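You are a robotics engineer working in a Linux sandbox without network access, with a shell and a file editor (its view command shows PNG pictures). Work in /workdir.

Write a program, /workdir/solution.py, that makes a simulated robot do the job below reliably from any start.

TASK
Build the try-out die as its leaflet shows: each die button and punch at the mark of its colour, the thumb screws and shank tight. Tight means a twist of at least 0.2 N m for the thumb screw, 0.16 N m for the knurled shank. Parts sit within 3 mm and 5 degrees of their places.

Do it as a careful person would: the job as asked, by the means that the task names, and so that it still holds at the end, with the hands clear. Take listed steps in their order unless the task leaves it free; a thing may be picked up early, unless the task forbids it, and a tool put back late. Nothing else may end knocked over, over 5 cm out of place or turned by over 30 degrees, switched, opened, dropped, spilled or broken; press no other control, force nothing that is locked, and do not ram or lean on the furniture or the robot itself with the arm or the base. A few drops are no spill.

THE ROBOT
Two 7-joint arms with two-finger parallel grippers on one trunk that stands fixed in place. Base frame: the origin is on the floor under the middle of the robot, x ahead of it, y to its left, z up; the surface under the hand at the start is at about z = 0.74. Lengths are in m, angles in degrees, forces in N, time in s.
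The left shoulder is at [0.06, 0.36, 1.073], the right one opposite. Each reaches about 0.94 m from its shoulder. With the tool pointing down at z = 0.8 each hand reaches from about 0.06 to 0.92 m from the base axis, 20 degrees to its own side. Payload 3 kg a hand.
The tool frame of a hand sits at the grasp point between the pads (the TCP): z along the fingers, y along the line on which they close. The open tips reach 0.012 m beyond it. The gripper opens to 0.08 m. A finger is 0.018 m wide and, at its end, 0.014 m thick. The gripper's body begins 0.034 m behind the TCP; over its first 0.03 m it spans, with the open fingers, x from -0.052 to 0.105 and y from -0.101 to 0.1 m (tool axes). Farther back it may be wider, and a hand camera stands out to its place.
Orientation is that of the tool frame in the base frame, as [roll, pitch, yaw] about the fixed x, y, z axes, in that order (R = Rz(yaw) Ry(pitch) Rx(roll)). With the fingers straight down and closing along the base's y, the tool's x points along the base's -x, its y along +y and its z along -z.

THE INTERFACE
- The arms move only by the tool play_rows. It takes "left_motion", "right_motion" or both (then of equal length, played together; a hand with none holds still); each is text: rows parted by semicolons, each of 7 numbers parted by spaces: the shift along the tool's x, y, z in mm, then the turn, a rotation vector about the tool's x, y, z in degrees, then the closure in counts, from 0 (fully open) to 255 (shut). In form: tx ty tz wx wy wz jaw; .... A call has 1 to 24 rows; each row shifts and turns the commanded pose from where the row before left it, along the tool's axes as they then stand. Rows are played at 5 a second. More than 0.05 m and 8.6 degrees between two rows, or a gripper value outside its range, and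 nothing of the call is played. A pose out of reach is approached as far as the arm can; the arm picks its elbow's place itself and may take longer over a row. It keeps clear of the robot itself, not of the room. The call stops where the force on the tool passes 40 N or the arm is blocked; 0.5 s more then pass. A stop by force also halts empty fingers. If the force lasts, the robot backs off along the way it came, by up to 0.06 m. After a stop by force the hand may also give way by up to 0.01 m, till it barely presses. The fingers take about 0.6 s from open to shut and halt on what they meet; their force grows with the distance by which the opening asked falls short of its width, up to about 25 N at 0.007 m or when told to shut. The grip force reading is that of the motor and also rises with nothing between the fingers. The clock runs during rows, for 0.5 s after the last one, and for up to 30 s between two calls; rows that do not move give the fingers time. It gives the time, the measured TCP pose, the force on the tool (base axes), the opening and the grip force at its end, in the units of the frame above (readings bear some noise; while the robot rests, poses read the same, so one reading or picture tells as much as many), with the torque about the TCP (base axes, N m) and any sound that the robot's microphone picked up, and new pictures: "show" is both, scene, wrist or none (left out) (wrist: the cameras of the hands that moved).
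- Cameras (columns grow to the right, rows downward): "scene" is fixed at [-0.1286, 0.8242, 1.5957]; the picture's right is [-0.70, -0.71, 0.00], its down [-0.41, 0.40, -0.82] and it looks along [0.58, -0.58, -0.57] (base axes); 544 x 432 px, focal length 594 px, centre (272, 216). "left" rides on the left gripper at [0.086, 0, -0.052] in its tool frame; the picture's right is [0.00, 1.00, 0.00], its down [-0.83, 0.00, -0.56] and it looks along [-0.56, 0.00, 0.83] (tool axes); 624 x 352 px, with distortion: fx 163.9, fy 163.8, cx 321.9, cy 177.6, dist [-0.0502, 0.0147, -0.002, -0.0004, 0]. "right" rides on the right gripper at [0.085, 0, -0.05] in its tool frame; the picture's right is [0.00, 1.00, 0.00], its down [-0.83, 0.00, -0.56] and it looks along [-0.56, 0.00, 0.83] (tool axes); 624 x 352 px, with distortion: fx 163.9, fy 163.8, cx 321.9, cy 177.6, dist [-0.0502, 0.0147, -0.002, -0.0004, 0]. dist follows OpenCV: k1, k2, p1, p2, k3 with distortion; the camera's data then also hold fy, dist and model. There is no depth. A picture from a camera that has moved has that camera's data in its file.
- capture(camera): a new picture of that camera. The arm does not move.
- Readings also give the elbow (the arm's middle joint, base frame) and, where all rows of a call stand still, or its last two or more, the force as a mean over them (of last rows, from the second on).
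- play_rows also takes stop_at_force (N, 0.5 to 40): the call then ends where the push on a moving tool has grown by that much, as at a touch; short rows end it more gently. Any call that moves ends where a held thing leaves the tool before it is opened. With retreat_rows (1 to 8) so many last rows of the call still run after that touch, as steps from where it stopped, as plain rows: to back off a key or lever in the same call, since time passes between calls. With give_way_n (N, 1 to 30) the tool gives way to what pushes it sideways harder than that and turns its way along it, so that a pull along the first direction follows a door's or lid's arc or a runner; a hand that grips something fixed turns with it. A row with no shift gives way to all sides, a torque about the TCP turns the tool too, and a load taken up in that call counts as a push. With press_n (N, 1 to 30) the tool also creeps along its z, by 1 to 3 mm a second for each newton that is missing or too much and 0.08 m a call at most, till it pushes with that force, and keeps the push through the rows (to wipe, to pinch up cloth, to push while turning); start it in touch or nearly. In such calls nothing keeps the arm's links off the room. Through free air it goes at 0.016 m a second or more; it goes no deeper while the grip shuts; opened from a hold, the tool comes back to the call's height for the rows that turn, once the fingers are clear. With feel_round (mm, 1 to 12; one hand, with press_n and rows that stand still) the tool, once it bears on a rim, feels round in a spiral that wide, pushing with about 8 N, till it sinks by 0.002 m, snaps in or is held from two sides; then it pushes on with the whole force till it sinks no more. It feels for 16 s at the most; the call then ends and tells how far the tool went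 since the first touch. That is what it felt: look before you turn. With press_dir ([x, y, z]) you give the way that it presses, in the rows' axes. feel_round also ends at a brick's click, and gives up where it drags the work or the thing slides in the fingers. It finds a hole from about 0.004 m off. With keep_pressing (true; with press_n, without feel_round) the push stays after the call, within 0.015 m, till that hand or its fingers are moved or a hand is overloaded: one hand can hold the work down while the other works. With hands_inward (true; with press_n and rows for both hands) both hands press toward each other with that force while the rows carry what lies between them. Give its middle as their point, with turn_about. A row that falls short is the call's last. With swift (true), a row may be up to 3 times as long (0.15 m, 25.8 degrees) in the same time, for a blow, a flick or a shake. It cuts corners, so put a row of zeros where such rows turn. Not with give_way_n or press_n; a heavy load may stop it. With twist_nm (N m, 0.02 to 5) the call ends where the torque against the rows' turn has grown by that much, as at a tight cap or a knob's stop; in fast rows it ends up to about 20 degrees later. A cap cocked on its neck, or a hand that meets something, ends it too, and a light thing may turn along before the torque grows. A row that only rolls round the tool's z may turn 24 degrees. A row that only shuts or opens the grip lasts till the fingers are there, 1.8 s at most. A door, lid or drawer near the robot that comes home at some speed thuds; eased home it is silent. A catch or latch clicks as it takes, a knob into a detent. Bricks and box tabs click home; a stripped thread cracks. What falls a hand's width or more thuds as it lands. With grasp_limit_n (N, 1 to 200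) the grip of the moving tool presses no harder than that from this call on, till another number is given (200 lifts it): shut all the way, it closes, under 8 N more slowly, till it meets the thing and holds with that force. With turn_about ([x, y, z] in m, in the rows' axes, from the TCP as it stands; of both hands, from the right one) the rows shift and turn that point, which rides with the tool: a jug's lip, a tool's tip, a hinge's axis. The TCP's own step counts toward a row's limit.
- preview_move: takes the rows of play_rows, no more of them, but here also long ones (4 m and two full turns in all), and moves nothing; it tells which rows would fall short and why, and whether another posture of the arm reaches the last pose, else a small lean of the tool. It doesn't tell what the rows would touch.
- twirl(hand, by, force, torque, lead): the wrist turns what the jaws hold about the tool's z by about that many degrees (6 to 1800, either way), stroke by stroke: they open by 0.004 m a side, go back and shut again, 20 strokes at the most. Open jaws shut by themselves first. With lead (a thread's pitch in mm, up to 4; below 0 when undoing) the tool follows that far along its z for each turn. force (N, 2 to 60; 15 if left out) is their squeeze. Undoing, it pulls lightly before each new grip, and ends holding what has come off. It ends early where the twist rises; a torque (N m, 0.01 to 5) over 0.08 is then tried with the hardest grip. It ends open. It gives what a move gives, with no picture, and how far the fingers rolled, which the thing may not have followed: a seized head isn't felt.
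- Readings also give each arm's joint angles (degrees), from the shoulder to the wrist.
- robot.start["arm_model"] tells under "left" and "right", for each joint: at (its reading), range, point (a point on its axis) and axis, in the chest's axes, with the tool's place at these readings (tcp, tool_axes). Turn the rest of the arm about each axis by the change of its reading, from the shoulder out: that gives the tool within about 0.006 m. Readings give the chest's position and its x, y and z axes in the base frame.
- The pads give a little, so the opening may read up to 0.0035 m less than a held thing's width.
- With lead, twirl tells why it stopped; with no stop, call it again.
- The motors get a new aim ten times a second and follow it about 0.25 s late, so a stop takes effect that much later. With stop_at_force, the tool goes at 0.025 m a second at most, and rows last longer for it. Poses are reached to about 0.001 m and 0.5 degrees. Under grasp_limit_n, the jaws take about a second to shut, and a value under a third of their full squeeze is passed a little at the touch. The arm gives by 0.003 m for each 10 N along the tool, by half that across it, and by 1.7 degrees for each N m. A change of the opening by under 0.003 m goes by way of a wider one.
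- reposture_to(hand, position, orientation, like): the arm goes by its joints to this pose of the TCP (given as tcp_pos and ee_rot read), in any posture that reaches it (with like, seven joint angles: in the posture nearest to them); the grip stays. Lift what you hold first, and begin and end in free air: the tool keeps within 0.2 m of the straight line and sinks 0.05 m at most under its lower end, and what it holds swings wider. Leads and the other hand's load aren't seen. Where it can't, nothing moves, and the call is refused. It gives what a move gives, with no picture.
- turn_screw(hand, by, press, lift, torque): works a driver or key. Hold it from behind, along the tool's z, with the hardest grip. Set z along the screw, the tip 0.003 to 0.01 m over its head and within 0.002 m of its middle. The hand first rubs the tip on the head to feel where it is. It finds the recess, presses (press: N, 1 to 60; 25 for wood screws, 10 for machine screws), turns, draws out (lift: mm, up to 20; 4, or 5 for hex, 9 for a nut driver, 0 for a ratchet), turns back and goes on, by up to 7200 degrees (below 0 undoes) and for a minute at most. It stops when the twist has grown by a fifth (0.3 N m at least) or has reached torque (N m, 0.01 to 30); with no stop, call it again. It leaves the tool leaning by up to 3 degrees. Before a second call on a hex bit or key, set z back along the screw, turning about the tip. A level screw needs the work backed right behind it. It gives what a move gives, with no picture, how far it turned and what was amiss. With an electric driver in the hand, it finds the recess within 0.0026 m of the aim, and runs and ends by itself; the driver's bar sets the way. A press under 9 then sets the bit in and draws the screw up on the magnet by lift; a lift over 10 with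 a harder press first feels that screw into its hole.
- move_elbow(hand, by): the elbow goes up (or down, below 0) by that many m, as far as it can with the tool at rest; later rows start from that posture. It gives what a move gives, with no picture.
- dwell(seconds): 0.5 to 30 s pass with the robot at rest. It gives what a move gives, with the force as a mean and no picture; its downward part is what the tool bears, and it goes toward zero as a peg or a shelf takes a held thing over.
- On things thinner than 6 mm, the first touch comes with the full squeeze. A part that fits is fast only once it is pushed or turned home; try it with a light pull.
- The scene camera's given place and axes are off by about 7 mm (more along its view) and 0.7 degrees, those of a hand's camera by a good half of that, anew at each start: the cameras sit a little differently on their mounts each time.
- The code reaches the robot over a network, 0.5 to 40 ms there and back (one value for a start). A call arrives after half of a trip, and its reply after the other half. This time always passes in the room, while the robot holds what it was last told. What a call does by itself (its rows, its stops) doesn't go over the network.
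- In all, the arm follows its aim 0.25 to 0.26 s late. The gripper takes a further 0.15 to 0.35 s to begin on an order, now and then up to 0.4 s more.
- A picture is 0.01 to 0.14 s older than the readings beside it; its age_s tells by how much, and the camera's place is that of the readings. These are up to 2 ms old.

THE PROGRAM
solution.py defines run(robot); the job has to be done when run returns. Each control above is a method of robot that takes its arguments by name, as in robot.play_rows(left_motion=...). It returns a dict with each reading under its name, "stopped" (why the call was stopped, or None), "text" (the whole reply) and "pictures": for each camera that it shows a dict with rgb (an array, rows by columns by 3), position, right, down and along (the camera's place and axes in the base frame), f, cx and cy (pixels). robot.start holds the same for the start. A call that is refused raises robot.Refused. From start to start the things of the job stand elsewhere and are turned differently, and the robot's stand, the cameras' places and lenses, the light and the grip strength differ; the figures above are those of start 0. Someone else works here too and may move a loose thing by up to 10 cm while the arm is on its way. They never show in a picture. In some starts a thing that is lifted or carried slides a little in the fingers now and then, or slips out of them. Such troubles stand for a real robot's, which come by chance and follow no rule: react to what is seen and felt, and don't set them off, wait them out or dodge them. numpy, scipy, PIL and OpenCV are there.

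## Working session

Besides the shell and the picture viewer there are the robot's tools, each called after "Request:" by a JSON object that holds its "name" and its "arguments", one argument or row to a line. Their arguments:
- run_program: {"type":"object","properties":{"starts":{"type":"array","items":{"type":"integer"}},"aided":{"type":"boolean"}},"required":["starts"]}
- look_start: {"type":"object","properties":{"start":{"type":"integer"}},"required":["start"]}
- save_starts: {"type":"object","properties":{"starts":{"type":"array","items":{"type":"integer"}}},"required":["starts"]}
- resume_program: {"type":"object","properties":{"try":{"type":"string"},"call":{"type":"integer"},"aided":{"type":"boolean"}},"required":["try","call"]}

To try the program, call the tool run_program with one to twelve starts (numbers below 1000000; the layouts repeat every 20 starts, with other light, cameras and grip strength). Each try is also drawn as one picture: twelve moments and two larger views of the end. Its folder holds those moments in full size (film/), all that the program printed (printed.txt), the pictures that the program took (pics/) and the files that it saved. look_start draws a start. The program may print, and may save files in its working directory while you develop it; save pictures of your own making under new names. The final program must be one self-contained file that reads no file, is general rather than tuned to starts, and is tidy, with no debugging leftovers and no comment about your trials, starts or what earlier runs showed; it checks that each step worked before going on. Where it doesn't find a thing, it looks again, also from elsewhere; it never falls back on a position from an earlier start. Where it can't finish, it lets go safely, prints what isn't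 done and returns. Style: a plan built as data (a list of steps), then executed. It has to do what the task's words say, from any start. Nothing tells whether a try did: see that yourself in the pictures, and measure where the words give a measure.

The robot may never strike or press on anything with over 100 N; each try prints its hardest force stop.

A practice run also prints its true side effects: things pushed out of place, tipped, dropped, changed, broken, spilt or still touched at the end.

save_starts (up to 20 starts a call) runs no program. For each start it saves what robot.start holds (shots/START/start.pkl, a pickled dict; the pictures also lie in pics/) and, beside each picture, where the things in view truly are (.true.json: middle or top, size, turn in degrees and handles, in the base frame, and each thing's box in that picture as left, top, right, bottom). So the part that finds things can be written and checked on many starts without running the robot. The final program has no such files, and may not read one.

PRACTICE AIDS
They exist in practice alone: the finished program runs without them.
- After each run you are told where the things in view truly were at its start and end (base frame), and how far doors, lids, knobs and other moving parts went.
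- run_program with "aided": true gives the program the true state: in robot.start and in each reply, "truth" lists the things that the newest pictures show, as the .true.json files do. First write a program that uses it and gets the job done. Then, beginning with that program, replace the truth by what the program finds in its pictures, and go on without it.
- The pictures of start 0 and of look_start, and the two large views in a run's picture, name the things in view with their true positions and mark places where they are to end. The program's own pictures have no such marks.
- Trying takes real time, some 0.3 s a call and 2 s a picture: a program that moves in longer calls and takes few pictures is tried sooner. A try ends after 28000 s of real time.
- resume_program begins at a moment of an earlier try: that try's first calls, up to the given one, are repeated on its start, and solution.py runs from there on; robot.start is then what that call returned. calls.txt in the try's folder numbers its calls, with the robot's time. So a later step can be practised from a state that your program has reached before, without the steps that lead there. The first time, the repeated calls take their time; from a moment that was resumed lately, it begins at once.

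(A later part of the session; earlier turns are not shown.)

```bash
cd /workdir && cat src/70_job.py
```

```text
# ------------------------------------------------------------------ the job

@dataclasses.dataclass(frozen=True)
class Seat:
    """Where a part belongs, in mm on the part that carries it."""

    kind: Kind
    carrier: Kind
    x: float
    z: float
    slide: float  # how far it goes down from where it first engages
    fall: float   # how much of that it may go by itself
    thread: float = 0  # how far it is then screwed in

    def pose(self, scene):
        return next(body.pose for body in scene.die if body.kind is self.carrier) @ frame((self.x * MM, 0, self.z * MM))

    def target(self, scene):
        return Target.at(Body(self.kind, self.pose(scene)), self.slide * MM, self.fall * MM)

    def holds(self, part, scene):
        """Whether that part sits here, the right way round."""
        poses = self.target(scene).poses
        off = part.middle - apply(poses[0], part.shape.middle)
        off[2] -= np.clip(off[2], -self.thread * MM, 0)
        turned, tilted = (min(angle_between(part.pose[:3, axis], pose[:3, axis]) for pose in poses) for axis in (0, 2))
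        return norm(off) < 2.8 * MM and (tilted < 10 if self.kind.is_round else max(turned, tilted) < 3)


class Job:
    """The robot at work. Each step checks its outcome and raises Trouble where that is not right."""

    def __init__(self, robot):
        self.robot, self.arms = robot, [Arm(robot, "left"), Arm(robot, "right")]
        self.scene = None
        self.glances = []   # the first views, in which the bench is sought
        self.fitted = {}    # the part in each seat
        self.sought = 0     # how many parts were still missing after the last search
        self.origin = None  # where the part in the hand came from

    # moving

    def travel(self, arm, target):
        """Brings a hand to a pose through free air, once the other one is out of the way."""
        if target is not arm.rest:
            self.rest([other for other in self.arms if other is not arm])
            if abs(arm.joints[2]) > 75 and not arm.load:
                with contextlib.suppress(Trouble):
                    self.rest([arm])
                if arm.pose[2, 3] > arm.rest[2, 3] - 0.08:
                    with contextlib.suppress(self.robot.Refused):
                        arm.untwist()
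        self.reach(arm, target)

    def reach(self, arm, target):
        arm.move(*route(arm, target, self.scene), pace=0.012 if arm.load else 0.03)
        if arm.stopped:
            raise Trouble(arm.stopped)
        arm.raise_elbow()
        arm.settle(target, 4 * MM)
        if mismatch(arm.pose, target) > 8 * MM:
            raise Trouble(f"the {arm.name} hand fell short")

    def rest(self, arms=None):
        for arm in arms or self.arms:
            if not arm.at_rest:
                self.travel(arm, arm.rest)

    def back_off(self, arm):
        """Lifts a hand out from among the things, by the way that keeps it clearest of them."""
        directions = UP, -arm.pose[:3, 2], UP - arm.pose[:3, 2], UP - self.scene.bench.pose[:3, 0]
        shifts = [0 * UP] + [unit(direction) * run for run in (0.02, 0.04, 0.07, 0.11) for direction in directions]
        ways = [np.array([arm.pose, *along_lines([arm.pose, shifted(arm.pose, shift)], 8 * MM, 8)]) for shift in shifts]
        bodies = self.scene.bodies()
        costs = [np.minimum(crowding(hand(arm.width), way, bodies, True)[1:], 15).sum() / 3 + 20 * norm(shift)
                 for way, shift in zip(ways, shifts)]
        costs += trouble_at(arm, hand(OPEN, 2.5) + hand(arm.width, 2.5), np.array([way[-1] for way in ways]), bodies)
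        if np.argmin(costs) and not arm.at_rest:
            arm.play(ways[np.argmin(costs)][1:])

    # looking

    def look_from(self, stations):
        """A view from each of these places over the bench, with the camera turned by the angle given with it."""
        bench, views = self.scene.bench.pose, []
        for arm, (place, yaw) in itertools.product(self.arms, stations):
            eye = apply(bench, place)
            if arm is min(self.arms, key=lambda arm: arm.distance(eye)):
                poses = np.array([frame(eye, bench[:3, :3]) @ turn("z", angle) for angle in (yaw, -yaw, 0)])
                poses = np.concatenate([poses, shifted(poses, UP * 0.04)]) @ DOWN @ frame(-arm.camera.mount[:3, 3])
                for pose in poses[trouble_at(arm, hand(OPEN, 2.5), poses, self.scene.bodies()) < 3][:1]:
                    arm.grip(OPEN)
                    self.travel(arm, pose)
                    views.append(arm.look())
        return views

    def overview(self, scatter=0.0):
        """Views of the whole bench, from over its front edge and from over its middle."""
        shift = DICE.uniform(-scatter, scatter, 3) * (0.5, 1, 0.2)
        front = [(shift + (-0.21, y, 0.21), yaw) for y, yaw in zip(np.arange(-0.5, 0.51, 0.2), itertools.cycle((-25, 25)))]
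        middle = [(shift + (0, y, 0.23), -90 if y > 0.05 else 90) for y in np.arange(0.58, -0.5, -0.145)]
        return self.look_from(front + middle)

    def look_at(self, place, count=3):
        """Close views of a place, each from another side."""
        arm, views = min(self.arms, key=lambda arm: max(arm.distance(place), 0.7) + 0.08 * arm.at_rest), []
        arm.grip(OPEN)
        for _ in range(count):
            self.travel(arm, viewpoint(arm, place, self.scene, views))
            views.append(arm.look())
        return views

    def survey(self):
        """Finds the bench roughly, then from nearer to its ends, and then all that is on it."""
        for arm in self.arms:
            if self.glances and not self.scene:
                arm.move(nudged(arm.pose, step_between(arm.pose, arm.rest) / 3), stop_at_force=10)
        self.glances += [arm.look() for arm in self.arms]
        self.scene = Scene(self.glances)
        self.scene = Scene(self.glances + self.look_from([((-0.25, y, 0.3), 0) for y in (0.35, -0.35)]))
        views = self.overview()
        self.scene.find_fixtures(views)
        self.scene.find_parts(views)

    def search(self, kind):
        """Looks over the whole bench and, if that shows no part of this kind, closer at whatever has its colour."""
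        scene, views = self.scene, self.overview(0.07)
        scene.find_die(views)
        places = scene.find_parts(views)[kind.colour]
        for place in [place for place in places if all(part.distance(place) > 0.01 for part in scene.loose)][:3]:
            if not scene.loose_of(kind):
                scene.find_parts(self.look_at(place), place, 0.12)
        self.sought = scene.missing

    def inspect(self, kind, near):
        """The loose part of this kind that is nearest to a place, just seen close up, and the views of it."""
        scene = self.scene
        for _ in range(4):
            self.sought = min(self.sought, scene.missing)
            if scene.missing > self.sought or not scene.loose_of(kind):
                self.search(kind)
            if not (known := scene.loose_of(kind)):
                break
            expected = min(known, key=lambda part: norm(part.middle - near))
            views = self.look_at(expected.sight)
            if norm((expected.middle - scene.die[0].middle)[:2]) < 0.11:
                scene.find_die(views + self.look_at(scene.die[0].sight, 1))
            scene.find_parts(views, expected.middle, 0.12)
            for part in sorted(scene.loose_of(kind), key=lambda part: norm(part.middle - expected.middle)):
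                if part not in known and norm(part.middle - expected.middle) < 0.04:
                    return part, views
            scene.loose = [part for part in scene.loose if part is not expected]
        raise Trouble(f"no {kind.name} is to be seen")

    # handling

    def take(self, part, views, transfer):
        """Grips a part, after a last look at it, and lifts it."""
        arm, scene = transfer.arm, self.scene
        arm.grip(transfer.opening)
        arm.snags.append((transfer.grasp, part.middle))
        self.travel(arm, shifted(transfer.grasp, transfer.way_in[-1]))
        view, before = arm.look(), part.middle
        if likeness(part, [Backdrop(view, scene.bodies(but=[part]))]) < -0.05:
            raise Trouble(f"the {part.kind.name} is no longer where it was")
        align([([part], freedom(1, 1))], [*views, view, view], scene.bodies(), (2, 1.5))
        grasp = shifted(transfer.grasp, part.middle - before)
        way = [shifted(grasp, shift) for shift in transfer.way_in]
        arm.settle(way[-1], 1.2 * MM)
        arm.move(*way[-2::-1], grasp, pace=5 * MM, stop_at_force=8)
        if not arm.stopped:
            arm.settle(grasp, 0.8 * MM)
        if mismatch(arm.pose, grasp) > 3 * MM:
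            raise Trouble(f"something is in the way of the fingers at the {part.kind.name}")
        arm.grip(0)
        if not -3.5 * MM < arm.width - transfer.width < (2 if part.kind.is_round else 0.8) * MM:
            arm.grip(transfer.opening)
            raise Trouble(f"the fingers did not close on the {part.kind.name}")
        offset = (inverse(arm.pose) @ grasp)[:3, 3] * (1, 0, 1)
        arm.load = Body(part.kind, shifted(transfer.hold, offset))
        self.origin = Target.at(part, transfer.way_out[-1][2] - 0.015, 5 * MM)
        scene.loose.remove(part)
        for either in self.arms:
            either.snags.clear()
        arm.move(*(shifted(grasp, shift) for shift in transfer.way_out), pace=4 * MM)
        if arm.stopped:
            arm.snags.append((grasp, part.middle))
            raise Trouble(arm.stopped)
        self.check_load(arm)

    def check_load(self, arm):
        """Looks whether the part has slid in the fingers, and if so how it sits now. Gives the view."""
        view, seen = arm.look(), arm.held
        if seen.kind.is_round:
            free, slides = freedom(0.1, 0.1, 1), np.outer((-3, -6, -10, -14) if seen.kind.stands else (-3, -6), UP)
        else:
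            free = freedom(1, 0.2, 1, 0.3, 2, 0.2, arm.pose[:3, :3])
            slides = np.outer((-12, -8, -4, 4, 8, 12), arm.pose[:3, 0])
        lock_on([seen], free, [view], [], [shifted(seen.pose, slide * MM) for slide in slides])
        ends = [seen.shape.low * UP, seen.shape.high * UP] if seen.kind.is_round else [seen.shape.low, seen.shape.high]
        if norm(apply(seen.pose, ends) - apply(arm.held.pose, ends)).max() > 2.5 * MM:
            arm.load.pose = inverse(arm.pose) @ seen.pose
        return view

    def enter_tip(self, arm, entry, depth):
        """Tries a slim part at one spot after another till its tip goes in. Dragged along, it would swing between the pads."""
        spots = lattice(range(-8, 9, 2), (-1.5, 0, 1.5), [0]).reshape(-1, 3) * MM
        spots = apply(turn("z", heading(entry[:, 1]) + 90), spots[np.argsort(norm(spots * (1, 3, 0)))])
        for spot in spots:
            over = shifted(entry, spot)
            arm.settle(shifted(over, UP * 3 * MM))
            arm.move(shifted(over, -UP * depth), pace=2 * MM, give_way_n=2, stop_at_force=6)
            if arm.pose[2, 3] < entry[2, 3] - depth + 4.5 * MM:
                return True
            arm.move(shifted(arm.pose, UP * 5 * MM), pace=5 * MM)
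        return False

    def lower(self, arm, goal, slide, fall):
        """Lowers the held part to a pose, feeling round where it stays on a rim. Tells whether it got there."""
        tool = shifted(goal @ inverse(arm.load.pose), UP * fall)
        entry = shifted(tool, UP * (slide - fall))
        if arm.load.kind.stands or not slide:
            arm.settle(shifted(entry, UP * 3 * MM))
        elif not self.enter_tip(arm, entry, min(slide - fall, 26 * MM)):
            return False
        aim, spirals = tool, [4, 8, 8] if slide else []
        while True:
            start = arm.pose
            arm.move(shifted(aim, UP * (tool[2, 3] - aim[2, 3] - 0.5 * MM)), pace=2 * MM, give_way_n=2, stop_at_force=10)
            if arm.pose[2, 3] < tool[2, 3] + np.clip((slide - fall) / 3, 2 * MM, 5 * MM):
                return norm((arm.pose - tool)[:2, 3]) < 12 * MM
            if arm.pose[2, 3] > start[2, 3] - MM:
                if not spirals:
                    return False
                if arm.pose[2, 3] > entry[2, 3] - 3 * MM and norm((arm.pose - tool)[:2, 3]) > 2 * MM:
                    arm.move(shifted(arm.pose, UP * 3 * MM), shifted(tool, UP * (arm.pose - tool)[2, 3] + UP * 2 * MM))
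                arm.bear_down([arm.pose] * 5, 8, feel_round=spirals.pop(0))
            aim = arm.pose

    def let_go(self, arm, goal):
        """Opens the fingers a little and lifts them off the part, which is then expected at that pose."""
        part, arm.load = arm.held, None
        arm.grip(min(arm.width + 10 * MM, OPEN))
        self.scene.loose.append(part)
        self.back_off(arm)
        part.pose = goal

    def put(self, arm, place):
        """Brings the held part to a seat or to another target, and lets it go there."""
        scene, name, on_die = self.scene, arm.load.kind.name, isinstance(place, Seat)
        for _ in range(3):
            target = place.target(scene) if on_die else place
            cost, index, fall = plan_release(arm, arm.load.pose, arm.width, target, scene.bodies())
            if cost >= BLOCKED:
                raise Trouble(f"there is no room to put the {name} down as it is held")
            above = shifted(target.poses[index], UP * (target.slide + 0.015))
            self.travel(arm, above @ inverse(arm.load.pose))
            view = self.check_load(arm)
            if on_die:
                scene.confirm_die(view, arm.held)
                target = place.target(scene)
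            if mismatch(above, arm.held.pose) < 8 * MM:
                if self.lower(arm, target.poses[index], target.slide, fall) or not target.slide or place is self.origin:
                    return self.let_go(arm, target.poses[index])
                arm.move(shifted(arm.pose, UP * (view.tool - arm.pose)[2, 3]), pace=4 * MM, give_way_n=2)
        if arm.load.kind is SHANK and on_die:  # its bore is hard to see, and may be at the other end
            arm.load.pose = arm.load.pose @ end_for_end(SHANK)
        raise Trouble(f"the {name} does not go in")

    def hand_over(self, giver, taker, hold):
        """Passes a plate to the other hand, which waits just short of it and is to hold it so."""
        kind, grasp = giver.load.kind, giver.held.pose @ inverse(hold)
        taker.settle(grasp, 0.8 * MM)
        if mismatch(taker.pose, grasp) < 3 * MM:
            taker.grip(0)
        if passed := abs(taker.width - kind.shape.size[1]) < 2 * MM:
            giver.load, taker.load = None, Body(kind, hold)
        empty = giver if passed else taker
        empty.grip(0.06)
        empty.move(empty.pose @ STAND_OFF, pace=0.01)
        if not passed:
            raise Trouble(f"the {taker.name} hand did not get the {kind.name}")

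    def turn_over(self, arm, plate):
        """Rights a plate that lay on its back or edge. The other hand turns it by its end; then it goes back where it lay."""
        (helper,), load = set(self.arms) - {arm}, arm.load
        load.pose = load.pose @ turn("z", 180 * (load.pose[0, 0] > 0))
        by_end = frame(UP * (plate.shape.high[0] - 5 * MM)) @ turn("y", 90) @ frame(-plate.shape.boxes[0].mean(1))
        grasp, righted = by_end @ inverse(load.pose), facing_up(load, -UP)
        spin = grasp @ righted @ inverse(by_end)
        self.travel(arm, plan_meeting(arm, grasp, helper, spin, self.scene) @ grasp)
        self.check_load(arm)
        helper.grip(0.06)
        self.reach(helper, arm.held.pose @ inverse(by_end) @ STAND_OFF)
        self.hand_over(arm, helper, by_end)
        helper.swivel(helper.pose @ spin)
        self.hand_over(helper, arm, frame(UP * 11 * MM, righted[:3, :3]))
        self.origin = Target.at(Body(plate.kind, facing_up(plate, UP)), self.origin.slide, self.origin.fall)
        self.put(arm, self.origin)

    def push(self, part, transfer):
        """Pushes a part along with the shut fingers."""
        arm, start, (shift,) = transfer.arm, transfer.grasp, transfer.way_out
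        arm.grip(0)
        arm.snags.append((start, part.middle))
        self.travel(arm, shifted(start, transfer.way_in[-1]))
        arm.settle(start, 1.2 * MM)
        if transfer.press:
            arm.bear_down([arm.pose] * 3 + list(along_lines([arm.pose, shifted(arm.pose, shift)], 1.7 * MM, 8)), transfer.press)
        elif not arm.stopped:
            arm.move(shifted(start, shift), shifted(start, shift - unit(shift) * 4 * MM), pace=3 * MM, stop_at_force=15)
        part.pose = shifted(part.pose, (arm.pose - start)[:3, 3] * (1, 1, 0))
        self.back_off(arm)
        arm.grip(0.02)

    def advance(self, part, views, seat=None, detours=0, waiting=()):
        """Takes a part to its seat, else to an open place, else pushes it free; or first puts aside what is in the way.

        detours: how often it has been moved already. waiting: the parts that this one is in the way of.
        """
        scene = self.scene
        goals = [(0, seat.target(scene))] if seat else []
        goals += [(7 + 2 * detours, target) for target in resting_places(part, scene, waiting)]
        if overturned := not part.kind.is_round and part.tilt > 55:
            goals = [(0, Target.at(part, 0, 0))]
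        others = [other for other in scene.loose if other not in (part, *waiting) and len(waiting) < 2]
        tidied = scene.bodies(but=[part, *others]) + [Body(other.kind, other.pose, movable=True) for other in others]
        for plan, aim, bodies in ((plan_best, goals, scene.bodies(but=[part])), (plan_best, goals, tidied),
                                  (plan_roll, scene, tidied), (plan_push, scene, tidied)):
            transfer = plan(self.arms, part, aim, bodies)
            if transfer.cost >= BLOCKED:
                continue
            for other in in_the_way(transfer, others) if bodies is tidied else []:
                return self.advance(*self.inspect(other.kind, other.middle), waiting=(part, *waiting))
            if not transfer.target:
                return self.push(part, transfer)
            if bodies is not tidied:
                self.take(part, views, transfer)
                if overturned:
                    return self.turn_over(transfer.arm, part)
                return self.put(transfer.arm, seat if seat and transfer.target is goals[0][1] else transfer.target)
        raise Trouble(f"the {part.kind.name} can neither be gripped nor pushed free")

    # the steps

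    def draw_shoe(self):
        """Draws the shoe by its posts to where the hands that bring the parts reach it well."""
        scene, shoe = self.scene, self.scene.die[0]
        for _ in range(3):
            if not (drag := plan_drag(self.arms, scene)):
                return
            post, shift = drag
            grasps, bodies = shifted(SPINS @ DOWN, apply(shoe.pose, post + UP * 0.085)), scene.bodies(but=[shoe])
            costs = np.array([trouble_at(arm, hand(0.03, 2), grasps, bodies)
                              + trouble_at(arm, hand(0.03, 2), shifted(grasps, shift), bodies)
                              + np.abs(grasps[:, :3, 0] @ unit(shift)) + norm(grasps[:, :3, 0] - arm.pose[:3, 0]) / 5
                              for arm in self.arms])
            if costs.min() >= BLOCKED:
                return
            arm, grasp = self.arms[costs.min(1).argmin()], grasps[costs.min(0).argmin()]
            self.travel(arm, shifted(grasp, UP * 0.05))
            scene.find_die([arm.look()])
            top = apply(shoe.pose, post + UP * 0.085)
            if norm(top - grasp[:3, 3]) < 5 * MM:
                arm.grip(0.03)
                arm.move(frame(top, grasp[:3, :3]), pace=5 * MM, stop_at_force=10)
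                arm.grip(0)
                if arm.width > 8 * MM:
                    for by in UP * 7 * MM, shift / 2, shift / 2, -UP * 6 * MM:
                        if not arm.stopped:
                            arm.move(shifted(arm.pose, by), pace=5 * MM)
                    shoe.pose = shifted(shoe.pose, (arm.pose[:3, 3] - top) * (1, 1, 0))
                arm.grip(0.03)
                arm.move(shifted(arm.pose, UP * 0.06), pace=0.01)
            scene.find_die(self.look_at(shoe.sight))

    def fit(self, seat):
        """Goes on till a part is seen to sit in its seat."""
        scene = self.scene
        for detours in range(8):
            part, views = self.inspect(seat.kind, seat.pose(scene)[:3, 3])
            if not seat.holds(part, scene):
                self.advance(part, views, seat, detours)
                part = scene.loose[-1]
                if part.kind is not seat.kind or not seat.holds(part, scene):
                    continue
                views = self.look_at(part.sight)
                scene.find_die(views)
                part.pose = seat.pose(scene) @ turn("z", heading((inverse(seat.pose(scene)) @ part.pose)[:, 0]))
                if not scene.went_down(part, views):
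                    continue
            scene.loose.remove(part)
            scene.die.append(part)
            level = seat.pose(scene)[2, 3]
            level = np.clip(part.pose[2, 3], level - seat.thread * MM, level)
            part.pose = frame((*part.middle[:2], level)) @ turn("z", heading(part.pose[:, 0]))
            self.fitted[seat] = part
            return
        raise Trouble(f"the {seat.kind.name} does not come to sit in its place")

    def tighten(self, seat, lead, tight):
        """Twirls a threaded part in till the twist is well over what counts as tight, and looks whether it is down."""
        if seat not in self.fitted:
            self.fit(seat)
        scene, part = self.scene, self.fitted[seat]
        top = np.r_[seat.pose(scene)[:2, 3], part.hull[:, 2].max()]
        grasps = shifted(SPINS @ DOWN, top - UP * 2 * MM)
        costs = np.array([trouble_at(arm, hand(0.036), grasps, scene.bodies()) + 10 * arm.distance(top)
                          + np.abs(arm.linkage.solve(grasps)[0][:, 6] + 45) / 60 for arm in self.arms])
        arm, grasp = self.arms[costs.min(1).argmin()], grasps[costs.min(0).argmin()]
        self.travel(arm, shifted(grasp, UP * 0.03))
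        arm.grip(0.036)
        arm.settle(grasp)
        twist = max((arm.twirl(1.5 * tight, lead) for _ in range(5) if not arm.stopped), default=0)
        arm.grip(0.04)
        self.back_off(arm)
        views = self.look_at(top)
        scene.find_die(views)
        before, part.pose = part.pose, shifted(seat.pose(scene), -UP * seat.thread * MM)
        if twist < 1.15 * tight or not scene.went_down(part, views):
            part.pose = before
            scene.die.remove(part)
            scene.loose.append(self.fitted.pop(seat))
            raise Trouble(f"the {part.kind.name} is not tight")

    def recover(self):
        """Puts down what a hand still holds, gets the hands clear and looks where the die stands."""
        calm = contextlib.suppress(Trouble, self.robot.Refused)
        for arm in self.arms:
            for target in [self.origin, *resting_places(arm.held, self.scene)] if arm.load else []:
                with calm:
                    if arm.load and not arm.is_shut:
                        self.put(arm, target)
            with calm:
                if arm.load and not arm.is_shut:
                    arm.move(shifted(arm.pose, UP * (BENCH_Z - arm.pose[2, 3])), pace=4 * MM, stop_at_force=8)
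            with calm:
                if arm.load:
                    self.let_go(arm, shifted(arm.held.pose, UP * (BENCH_Z + 0.02 - arm.held.middle[2])))
                elif self.scene:
                    self.back_off(arm)
        with calm:
            if self.scene and self.scene.die:
                self.scene.find_die(self.look_at(self.scene.die[0].sight, 2))

    def attempt(self, step):
        for _ in range(8):
            try:
                step.action(self, *step.arguments)
                return True
            except (Trouble, self.robot.Refused) as trouble:
                print(f"{step.name}: {trouble}")
                self.recover()
        return False


Step = collections.namedtuple("Step", "name action arguments", defaults=[()])

SCREW_SEATS = [Seat(SCREW, TOP_PLATE, x, -2, 18, 6, 6) for x in SCREW_HOLES]
SHANK_SEAT = Seat(SHANK, TOP_PLATE, 0, 19, 7, 1, 3)
SEATS = [
    *(Seat(kind, SHOE, x, 14, 8, 4) for kind, x in zip(BUTTONS, STATIONS)),
    *(Seat(COLLAR, SHOE, x, 22, 82, 48) for x in POSTS),
    Seat(GUIDE_PLATE, SHOE, 0, 38, 66, 12),
    *(Seat(SPRING, SHOE, x, 48, 56, 20) for x in POSTS),
    Seat(PUNCH_PLATE, SHOE, 0, 78, 26, 2),
    *(Seat(kind, GUIDE_PLATE, x, 1.5, 51, 8) for kind, x in zip(PUNCHES, STATIONS)),
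    Seat(TOP_PLATE, PUNCH_PLATE, 0, 12, 8, 2),
    *SCREW_SEATS,
]
PLAN = [
    Step("find the parts", Job.survey),
    Step("bring the die shoe within reach", Job.draw_shoe),
    *(Step(f"fit the {seat.kind.name}", Job.fit, (seat,)) for seat in SEATS),
    *(Step("tighten the thumb screw", Job.tighten, (seat, 1.0, 0.2)) for seat in SCREW_SEATS),
    Step("fit the knurled shank", Job.fit, (SHANK_SEAT,)),
    Step("tighten the knurled shank", Job.tighten, (SHANK_SEAT, 1.25, 0.16)),
    Step("take the hands away", Job.rest),
]


def run(robot):
    job = Job(robot)
    for index, step in enumerate(PLAN):
        if not job.attempt(step):
            print("Not done: " + "; ".join(step.name for step in PLAN[index:-1]))
            job.attempt(PLAN[-1])
            return
    print("The die is built.")
```

```bash
cd /workdir && sed -n 255,514p src/60_planning.py
```

```text
                if crowding(hand(opening), sweep(grasp, way_in), [resting, *bodies]).max() < BLOCKED:
                    return cost + trouble_at(arm, hand(opening), poses[-1:], bodies)[0], way_in, way_out
    return BLOCKED, [], []


@dataclasses.dataclass
class Transfer:
    """How a part is to be taken up and where it is to go; with no target, how it is to be pushed."""

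    cost: float = BLOCKED
    arm: Arm = None
    grasp: np.ndarray = None  # the tool's pose
    hold: np.ndarray = None   # the part's pose in the tool's frame
    width: float = 0.0
    opening: float = 0.0
    way_in: list = None       # shifts from the grasp, the nearest first
    way_out: list = None
    target: Target = None
    press: float = 0.0        # with how many newtons the fingers bear down on it


def grasps_of(part):
    """The tool poses in which a part can be gripped where it is, which hold each one gives, and the costs."""
    turns, (poses, _, costs) = likenesses(part.kind), holds(part.kind)
    if part.kind.is_round and 3 < part.tilt < 177:
        turns = turn("z", heading(part.pose[2])) @ np.concatenate([turns, turns @ turn("z", 7.5)])
    grasps = (part.pose @ turns[:, None] @ inverse(poses)).reshape(-1, 4, 4)
    ways, slopes = np.arange(len(grasps)) % len(poses), np.abs(grasps[:, 2, 1])
    return grasps, ways, costs[ways] + lean_cost(grasps) + 6 * slopes + BLOCKED * (slopes > 0.6)


def plan_transfer(arms, part, target, bodies):
    """The cheapest way to take a part from where it is to a target."""
    (poses, widths, _), (grasps, ways, costs), best = holds(part.kind), grasps_of(part), Transfer()
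    costs += snag_cost(arms, part, grasps)
    least = np.array([np.min(target.costs + lean_cost(target.poses @ inverse(hold))) for hold in poses])
    release_cost = functools.cache(lambda arm, way: plan_release(arm, poses[way], widths[way], target, bodies)[0])
    lifts_tried = 0

    def worth_trying():
        """The cost under which an option may still win; the longer the search, the more it has to promise."""
        effort = release_cost.cache_info().currsize / 25 * (best.cost < BLOCKED) + (lifts_tried / 30) ** 3
        return best.cost - 0.3 - effort

    order = np.argsort(costs + least[ways])
    arms = [arm for arm in arms if max(arm.distance(part.middle), arm.distance(target.poses[:, :3, 3]).min()) < 0.92]
    for indices, arm in itertools.product(np.split(order, range(200, len(order), 200)), arms):
        indices = indices[costs[indices] + least[ways[indices]] < worth_trying()]
        options = []
        for width, (closing, extra) in itertools.product(np.unique(widths[ways[indices]]), ((14 * MM, 0), (7 * MM, 0.8))):
            some = indices[widths[ways[indices]] == width]
            totals = costs[some] + extra + trouble_at(arm, hand(width + closing, 1, closing), grasps[some], bodies)
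            options += zip(totals, some, itertools.repeat(width + closing))
        for cost, index, opening in sorted(options):
            way = ways[index]
            if cost + least[way] < worth_trying() and cost + release_cost(arm, way) < best.cost - 0.1:
                lifts_tried += 1
                lift_cost, *paths = ways_in_and_out(arm, grasps[index], Body(part.kind, poses[way]), opening, bodies)
                if (total := cost + release_cost(arm, way) + lift_cost) < best.cost:
                    best = Transfer(total, arm, grasps[index], poses[way], widths[way], opening, *paths, target)
    return best


def plan_best(arms, part, goals, bodies):
    """The cheapest transfer to one of several targets, each given with what it costs in itself."""
    best = Transfer()
    for extra, target in goals:
        if extra + 3 < best.cost:
            transfer = plan_transfer(arms, part, target, bodies)
            best = min(best, dataclasses.replace(transfer, cost=transfer.cost + extra), key=lambda option: option.cost)
    return best


def in_the_way(transfer, parts):
    """Those of the parts that the hand would meet in a transfer."""
    poses = np.concatenate([sweep(transfer.grasp, shifts) for shifts in (transfer.way_in, transfer.way_out)])
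    pieces = hand(transfer.opening, 1, transfer.opening - transfer.width)
    return [part for part in parts if crowding(pieces, poses, [part]).max() > 2.5]


def resting_places(part, scene, avoid=()):
    """Targets at which a part can be put down in the open, well away from the parts to avoid."""
    kind, tray, bodies = part.kind, scene.fixtures[0], scene.bodies(but=[part])
    on_tray = lattice(spread(-85, 85, 20), spread(-105, 105, 20), [12]).reshape(-1, 3)
    spots = np.vstack([scene.grid(0.02, [0]).reshape(-1, 3), apply(tray.pose, np.vstack([on_tray, TRAY_TOPS]) * MM)])
    inside, height = scene.from_edges(spots), spots[:, 2] - BENCH_Z

    def room(above):
        """How far each spot is from the nearest thing that rises by more than this over it."""
        nearest = np.full(len(spots), 0.12)
        for body in bodies:
            for point in body.hull:
                nearest = np.where(point[2] > spots[:, 2] + above, np.minimum(nearest, norm((spots - point)[:, :2])), nearest)
            nearest[body.distance(spots + UP * above) < 0] = 0
        return nearest

    foot_room, away = room(3 * MM), norm((spots - part.middle)[:, :2])
    costs = 40 * np.maximum(0.06 - foot_room, 0) + 30 * (0.12 - room(0.04)) + DICE.uniform(0, 0.5, len(spots))
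    costs += 2 * norm(spots - scene.die[0].middle) + 2 * away
    costs += BLOCKED * ((foot_room < kind.shape.reach + 5 * MM) | (away < 0.02))
    costs += sum(60 * np.maximum(0.14 - norm(spots - other.middle), 0) for other in avoid)

    def target(way, extra, groups):
        chosen = [index for group in groups for index in np.argsort(costs + BLOCKED * ~group)[:3] if group[index]]
        base = shifted(way, -apply(way, kind.shape.middle) * (1, 1, 0) - UP * apply(way, kind.shape.hull)[:, 2].min())
        turns = SPINS @ base if abs(way[2, 2]) > 0.9 else (SPINS[::2, None] @ base @ SPINS[::6]).reshape(-1, 4, 4)
        rolls_off = 3 * np.abs(turns[:, :3, 2] @ scene.bench.pose[:3, 1])
        return Target(np.concatenate([shifted(turns, spots[index]) for index in chosen]),
                      np.add.outer(costs[chosen] + extra, rolls_off).ravel())

    if kind.stands:
        yield target(np.eye(4), 0, [(inside > 0.06) & (height < 0.02), (inside > 0.025) & (inside < 0.06), height > 0.02])
    elif part.tilt > 5 or avoid:
        holes, depth = HOLDERS[kind is SCREW]
        empty = [place for place in apply(tray.pose, np.array(holes) * MM)
                 if all(norm((other.middle - place)[:2]) > (0.12 if other in avoid else 0.02) for other in scene.loose)]
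        if empty:
            poses = np.concatenate([shifted(SPINS, place) for place in empty])
            yield Target(poses, np.ones(len(poses)), depth * MM, 12 * MM)
        if part.tilt < 5:
            yield target(np.eye(4), 3, [(inside > 0.1) & (height < 0.02)])
    in_front = (inside > 0.05) & (scene.from_front_edge(spots) < 0.15) & (height < 0.02)
    if kind.is_round:
        yield target(turn("y", kind.lies[0]), 4, [in_front & (inside < 0.075), in_front & (inside > 0.075)])
        if part.tilt > 135:
            yield target(DOWN, 12, [in_front])


def plan_meeting(arm, grasp, helper, spin, scene):
    """A pose over the bench at which the helper can turn by that spin, and the other hand come to that grasp under it."""
    bodies, across = scene.bodies(), unit(helper.linkage.shoulder - arm.linkage.shoulder)
    ways = [way for way in SPINS @ DOWN if (way @ grasp)[:3, 2] @ across > 0.7]
    poses = np.array([shifted(way, place) for way in ways for place in scene.grid(0.05, (0.2, 0.24, 0.28, 0.33)).reshape(-1, 3)])
    places = poses[:, :3, 3]
    costs = 20 * (places[:, 2] - BENCH_Z) + 80 * np.maximum(0.15 - scene.from_edges(places), 0)
    costs += 30 * np.maximum(0.25 - norm((places - scene.die[0].middle)[:, :2]), 0)
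    costs += BLOCKED * (helper.distance(places) > 0.85)
    cost, index = cheapest(costs, lambda some: sum(
        trouble_at(who, hand(OPEN, 2), poses[some] @ station @ back, bodies)
        for who, station in ((helper, np.eye(4)), (helper, spin), (arm, grasp)) for back in (np.eye(4), STAND_OFF)))
    if cost >= BLOCKED:
        raise Trouble(f"there is no room to turn the {arm.load.kind.name} over")
    return poses[index]


def awkwardness(part, shifts, bodies):
    """For each shift of a part: how hard it would then be to grip from above."""
    grasps, ways, costs = grasps_of(part)
    widths = holds(part.kind)[1][ways]
    handy = (costs < BLOCKED) & (lean_cost(grasps) < 0.6) & (np.abs(grasps[:, 2, 1]) < 0.1)
    handy &= apply(grasps, fingers(20).shape.hull[::5])[..., 2].min(1) > part.hull[:, 2].min() + 1.5 * MM
    crown = apply(shifts, part.hull[::4] * (1, 1, 0) + UP * (part.hull[:, 2].min() + 0.045))
    outcomes = 14 - 100 * np.min([body.distance(crown, 0.08) for body in bodies if body.kind is not BENCH], 0).mean(1)
    for width in np.unique(widths[handy]):
        some = grasps[handy & (widths == width)]
        some = some[np.argsort(DICE.uniform(0, 6 * MM, len(some)) - some[:, 2, 3])[:12]]
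        tried = crowding(hand(width + 8 * MM, 2), (shifts[:, None] @ some).reshape(-1, 4, 4), bodies)
        outcomes = np.minimum(outcomes, tried.reshape(len(shifts), -1).min(1) + 100 * (width - widths[handy].min()))
    return outcomes


def push_trouble(arm, starts, shift, bodies):
    """For each tool pose: the worst trouble as the shut fingers come to it along their length and then go on by a shift."""
    ways_in = [-back * starts[:, :3, 2] for back in (0.012, 0.025, 0.037, 0.05)]
    return trouble_along(arm, hand(0), starts, [*np.linspace(0 * shift, shift, 2 + int(norm(shift) / 0.02)), *ways_in], bodies)


def free_shifts(part, way, runs, scene, bodies):
    """The shifts by these runs along a way that a part can make before it meets something or comes near the edge."""
    shifts = np.array([frame(way * run) for run in runs])
    clear = [body.gaps(part.shape, shifts @ shifted(part.pose, UP * 3 * MM), MM) > 0 for body in bodies]
    clear.append(scene.from_edges(part.middle + shifts[:, :3, 3]) > min(scene.from_edges(part.middle) - 5 * MM, 0.05))
    return shifts[np.cumprod(np.all(clear, 0)) > 0]


def plan_roll(arms, part, scene, bodies):
    """The cheapest way to roll a part away from the leaflet or a wall, with the shut fingers pressed on top of it."""
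    def room_behind(shift):
        return min(body.gaps(part.shape, shifted(part.pose, shift)[None], 0.04)[0] for body in scene.room[1:])

    if not part.kind.is_round or not 45 < part.tilt < 135 or room_behind(0) > 0.02:
        return Transfer()
    crest, best = part.hull[part.hull[:, 2] > part.hull[:, 2].max() - MM].mean(0), Transfer()
    spins = frame(axes=scene.bench.pose[:3, :3]) @ SPINS
    by_edge = np.concatenate([spins @ DOWN @ turn("y", lean) @ frame((9 * MM * np.sign(lean), 0, -12 * MM))
                              for lean in (-15, 15, -25, 25, -38, 38)])
    for arm, way in itertools.product(arms, spins[::2, :3, 0]):
        gain, starts = room_behind(way * 0.015) - room_behind(0), shifted(by_edge, crest + (UP - way) * 2 * MM)
        if gain > 5 * MM and arm.distance(crest) < 0.9 and len(free_shifts(part, way, [0.012], scene, bodies)):
            costs = 4 * lean_cost(starts) + snag_cost(arms, part, starts) + 2 * np.abs(starts[:, :3, 1] @ way)
            cost, index = cheapest(costs + 400 * (0.015 - gain), lambda some: push_trouble(arm, starts[some], way * 0.03, bodies))
            if cost < min(best.cost, BLOCKED / 2):
                best = Transfer(cost, arm, starts[index], way_in=[-0.05 * starts[index, :3, 2]], way_out=[way * 0.03], press=4)
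    return best


def plan_push(arms, part, scene, bodies):
    """The cheapest way to push a part, with the shut fingers, to where it is easier to grip."""
    (foot, top), runs, best = np.sort(part.hull[:, 2])[[0, -1]], np.arange(0.015, 0.15, 0.015), Transfer()
    lengthwise = turn("z", heading(part.pose[:3, 2 * part.kind.is_round]))
    turns = np.concatenate([lengthwise @ SPINS @ DOWN @ turn("y", lean) for lean in (0, -22, 22, -38, 38)])
    levels = foot + 3 * MM, max(top - 8 * MM, foot + 4 * MM)
    tools, levels, offsets = map(np.array, zip(*itertools.product(turns @ frame(-UP * 12 * MM), levels, (0, -0.4, 0.4))))
    tips = apply(tools, fingers(0).shape.hull[fingers(0).shape.hull[:, 2] > 0])
    tools[:, :3, 3] += part.middle * (1, 1, 0) + np.outer(levels - tips[..., 2].min(1), UP)
    for way, across in (lengthwise @ SPINS[::1 if part.kind.is_round else 12])[:, :3, :2].transpose(0, 2, 1):
        if not len(shifts := free_shifts(part, way, runs, scene, bodies)):
            continue
        outcomes, breadth = awkwardness(part, shifts, bodies) + 8 * runs[:len(shifts)], np.ptp(part.hull @ across)
        faced = np.abs((part.hull - part.middle) @ across - breadth * offsets[:, None]) < 12 * MM
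        faced &= part.hull[:, 2] > levels[:, None] - 3 * MM
        backs = np.min(np.where(faced, (part.hull - part.middle) @ way, -part.shape.size.min() / 2), 1)
        starts = tools.copy()
        starts[:, :3, 3] += np.outer(backs - np.max(tips @ way, 1) - 4 * MM, way) + np.outer(breadth * offsets, across)
        costs = lean_cost(starts) + 4 * np.abs(starts[:, :3, 0] @ way * (starts[:, :3, 1] @ way)) + 100 * (levels - foot)
        costs += 2 * abs(way @ lengthwise[:3, 1]) + snag_cost(arms, part, starts) + DICE.uniform(0, 1)
        costs += (offsets != 0) * (3 if part.kind.is_round and breadth > 0.03 else BLOCKED)
        free = costs < BLOCKED
        bites = [-part.gaps(fingers(0).shape, shifted(starts[free], way * run), MM) for run in (0.01, 0.014, 0.018)]
        costs[free] += crowding(hand(0), starts[free], [part]) + BLOCKED * (np.max(bites, 0) < 2 * MM)
        for arm, choice in itertools.product(arms, {np.argmin(outcomes), np.argmax(outcomes < 6), 0}):
            shift = way * (runs[choice] + 4 * MM)
            if outcomes[choice] + costs.min() < best.cost and arm.distance(part.middle) < 0.9:
                cost, index = cheapest(costs + outcomes[choice], lambda some: push_trouble(arm, starts[some], shift, bodies))
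                if cost < best.cost:
                    best = Transfer(cost, arm, starts[index], way_in=[-0.05 * starts[index, :3, 2]], way_out=[shift])
    return best


def plan_drag(arms, scene):
    """The post by which the shoe is best drawn, and the shift; None where it stands well enough."""
    shoe, others = scene.die[0], scene.bodies(but=[scene.bench, *scene.die])
    posts = np.outer(POSTS, (MM, 0, 0))

    def stretch(arm, points):
        return np.maximum((arm.distance(points) - 0.68) / 0.05, (0.385 - arm.distance(points)) / 0.04).clip(0) ** 2

    def unhandiness(poses):
        tops = apply(poses, posts)
        reach = [np.min([stretch(arm, part.middle) + stretch(arm, tops if part.kind.is_round else poses[:, None, :3, 3]).max(1)
                         for arm in arms], 0) for part in scene.loose]
        aside = (np.maximum(np.abs(scene.from_front_edge(tops) - 0.12).max(1) - 0.025, 0) / 0.025) ** 2
        rooms = [0.11 if body in scene.loose and (body.tilt > 10 or not body.kind.is_round) else 0.05 for body in others]
        crowded = [((room - body.gaps(SHOE.shape, poses, room)) / 0.035) ** 2 for body, room in zip(others, rooms)]
        return np.mean(reach, 0) + aside + np.sum(crowded, 0)

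    best = unhandiness(shoe.pose[None])[0] - 0.6, None
    least_gaps = [body.gaps(SHOE.shape, shoe.pose[None], 0.016)[0] - MM for body in others]
    for post, spin in itertools.product(posts, SPINS):
        poses, stride = [shoe.pose], spin[:3, 0] * 0.015
        for _ in range(10):
            lever, top = poses[-1][:3, :3] @ post, apply(poses[-1], post)
            swivel = np.degrees(np.cross(lever, stride)[2] / (lever @ lever + SHOE_DRAG_RADIUS ** 2))
            poses.append(frame(top + stride) @ turn("z", swivel) @ frame(-top) @ poses[-1])
        poses = np.array(poses[1:])
        clear = [body.gaps(SHOE.shape, poses, 0.016) > gap for body, gap in zip(others, least_gaps)]
        clear.append(apply(inverse(scene.bench.pose) @ poses, SHOE.shape.hull)[..., 0].min(1) > BENCH.shape.low[0] - 5 * MM)
        for count, cost in enumerate(unhandiness(poses)[np.cumprod(np.all(clear, 0)) > 0], 1):
            best = min(best, (cost + 0.06 * count, (post, stride * count)), key=lambda option: option[0])
    return best[1]
```

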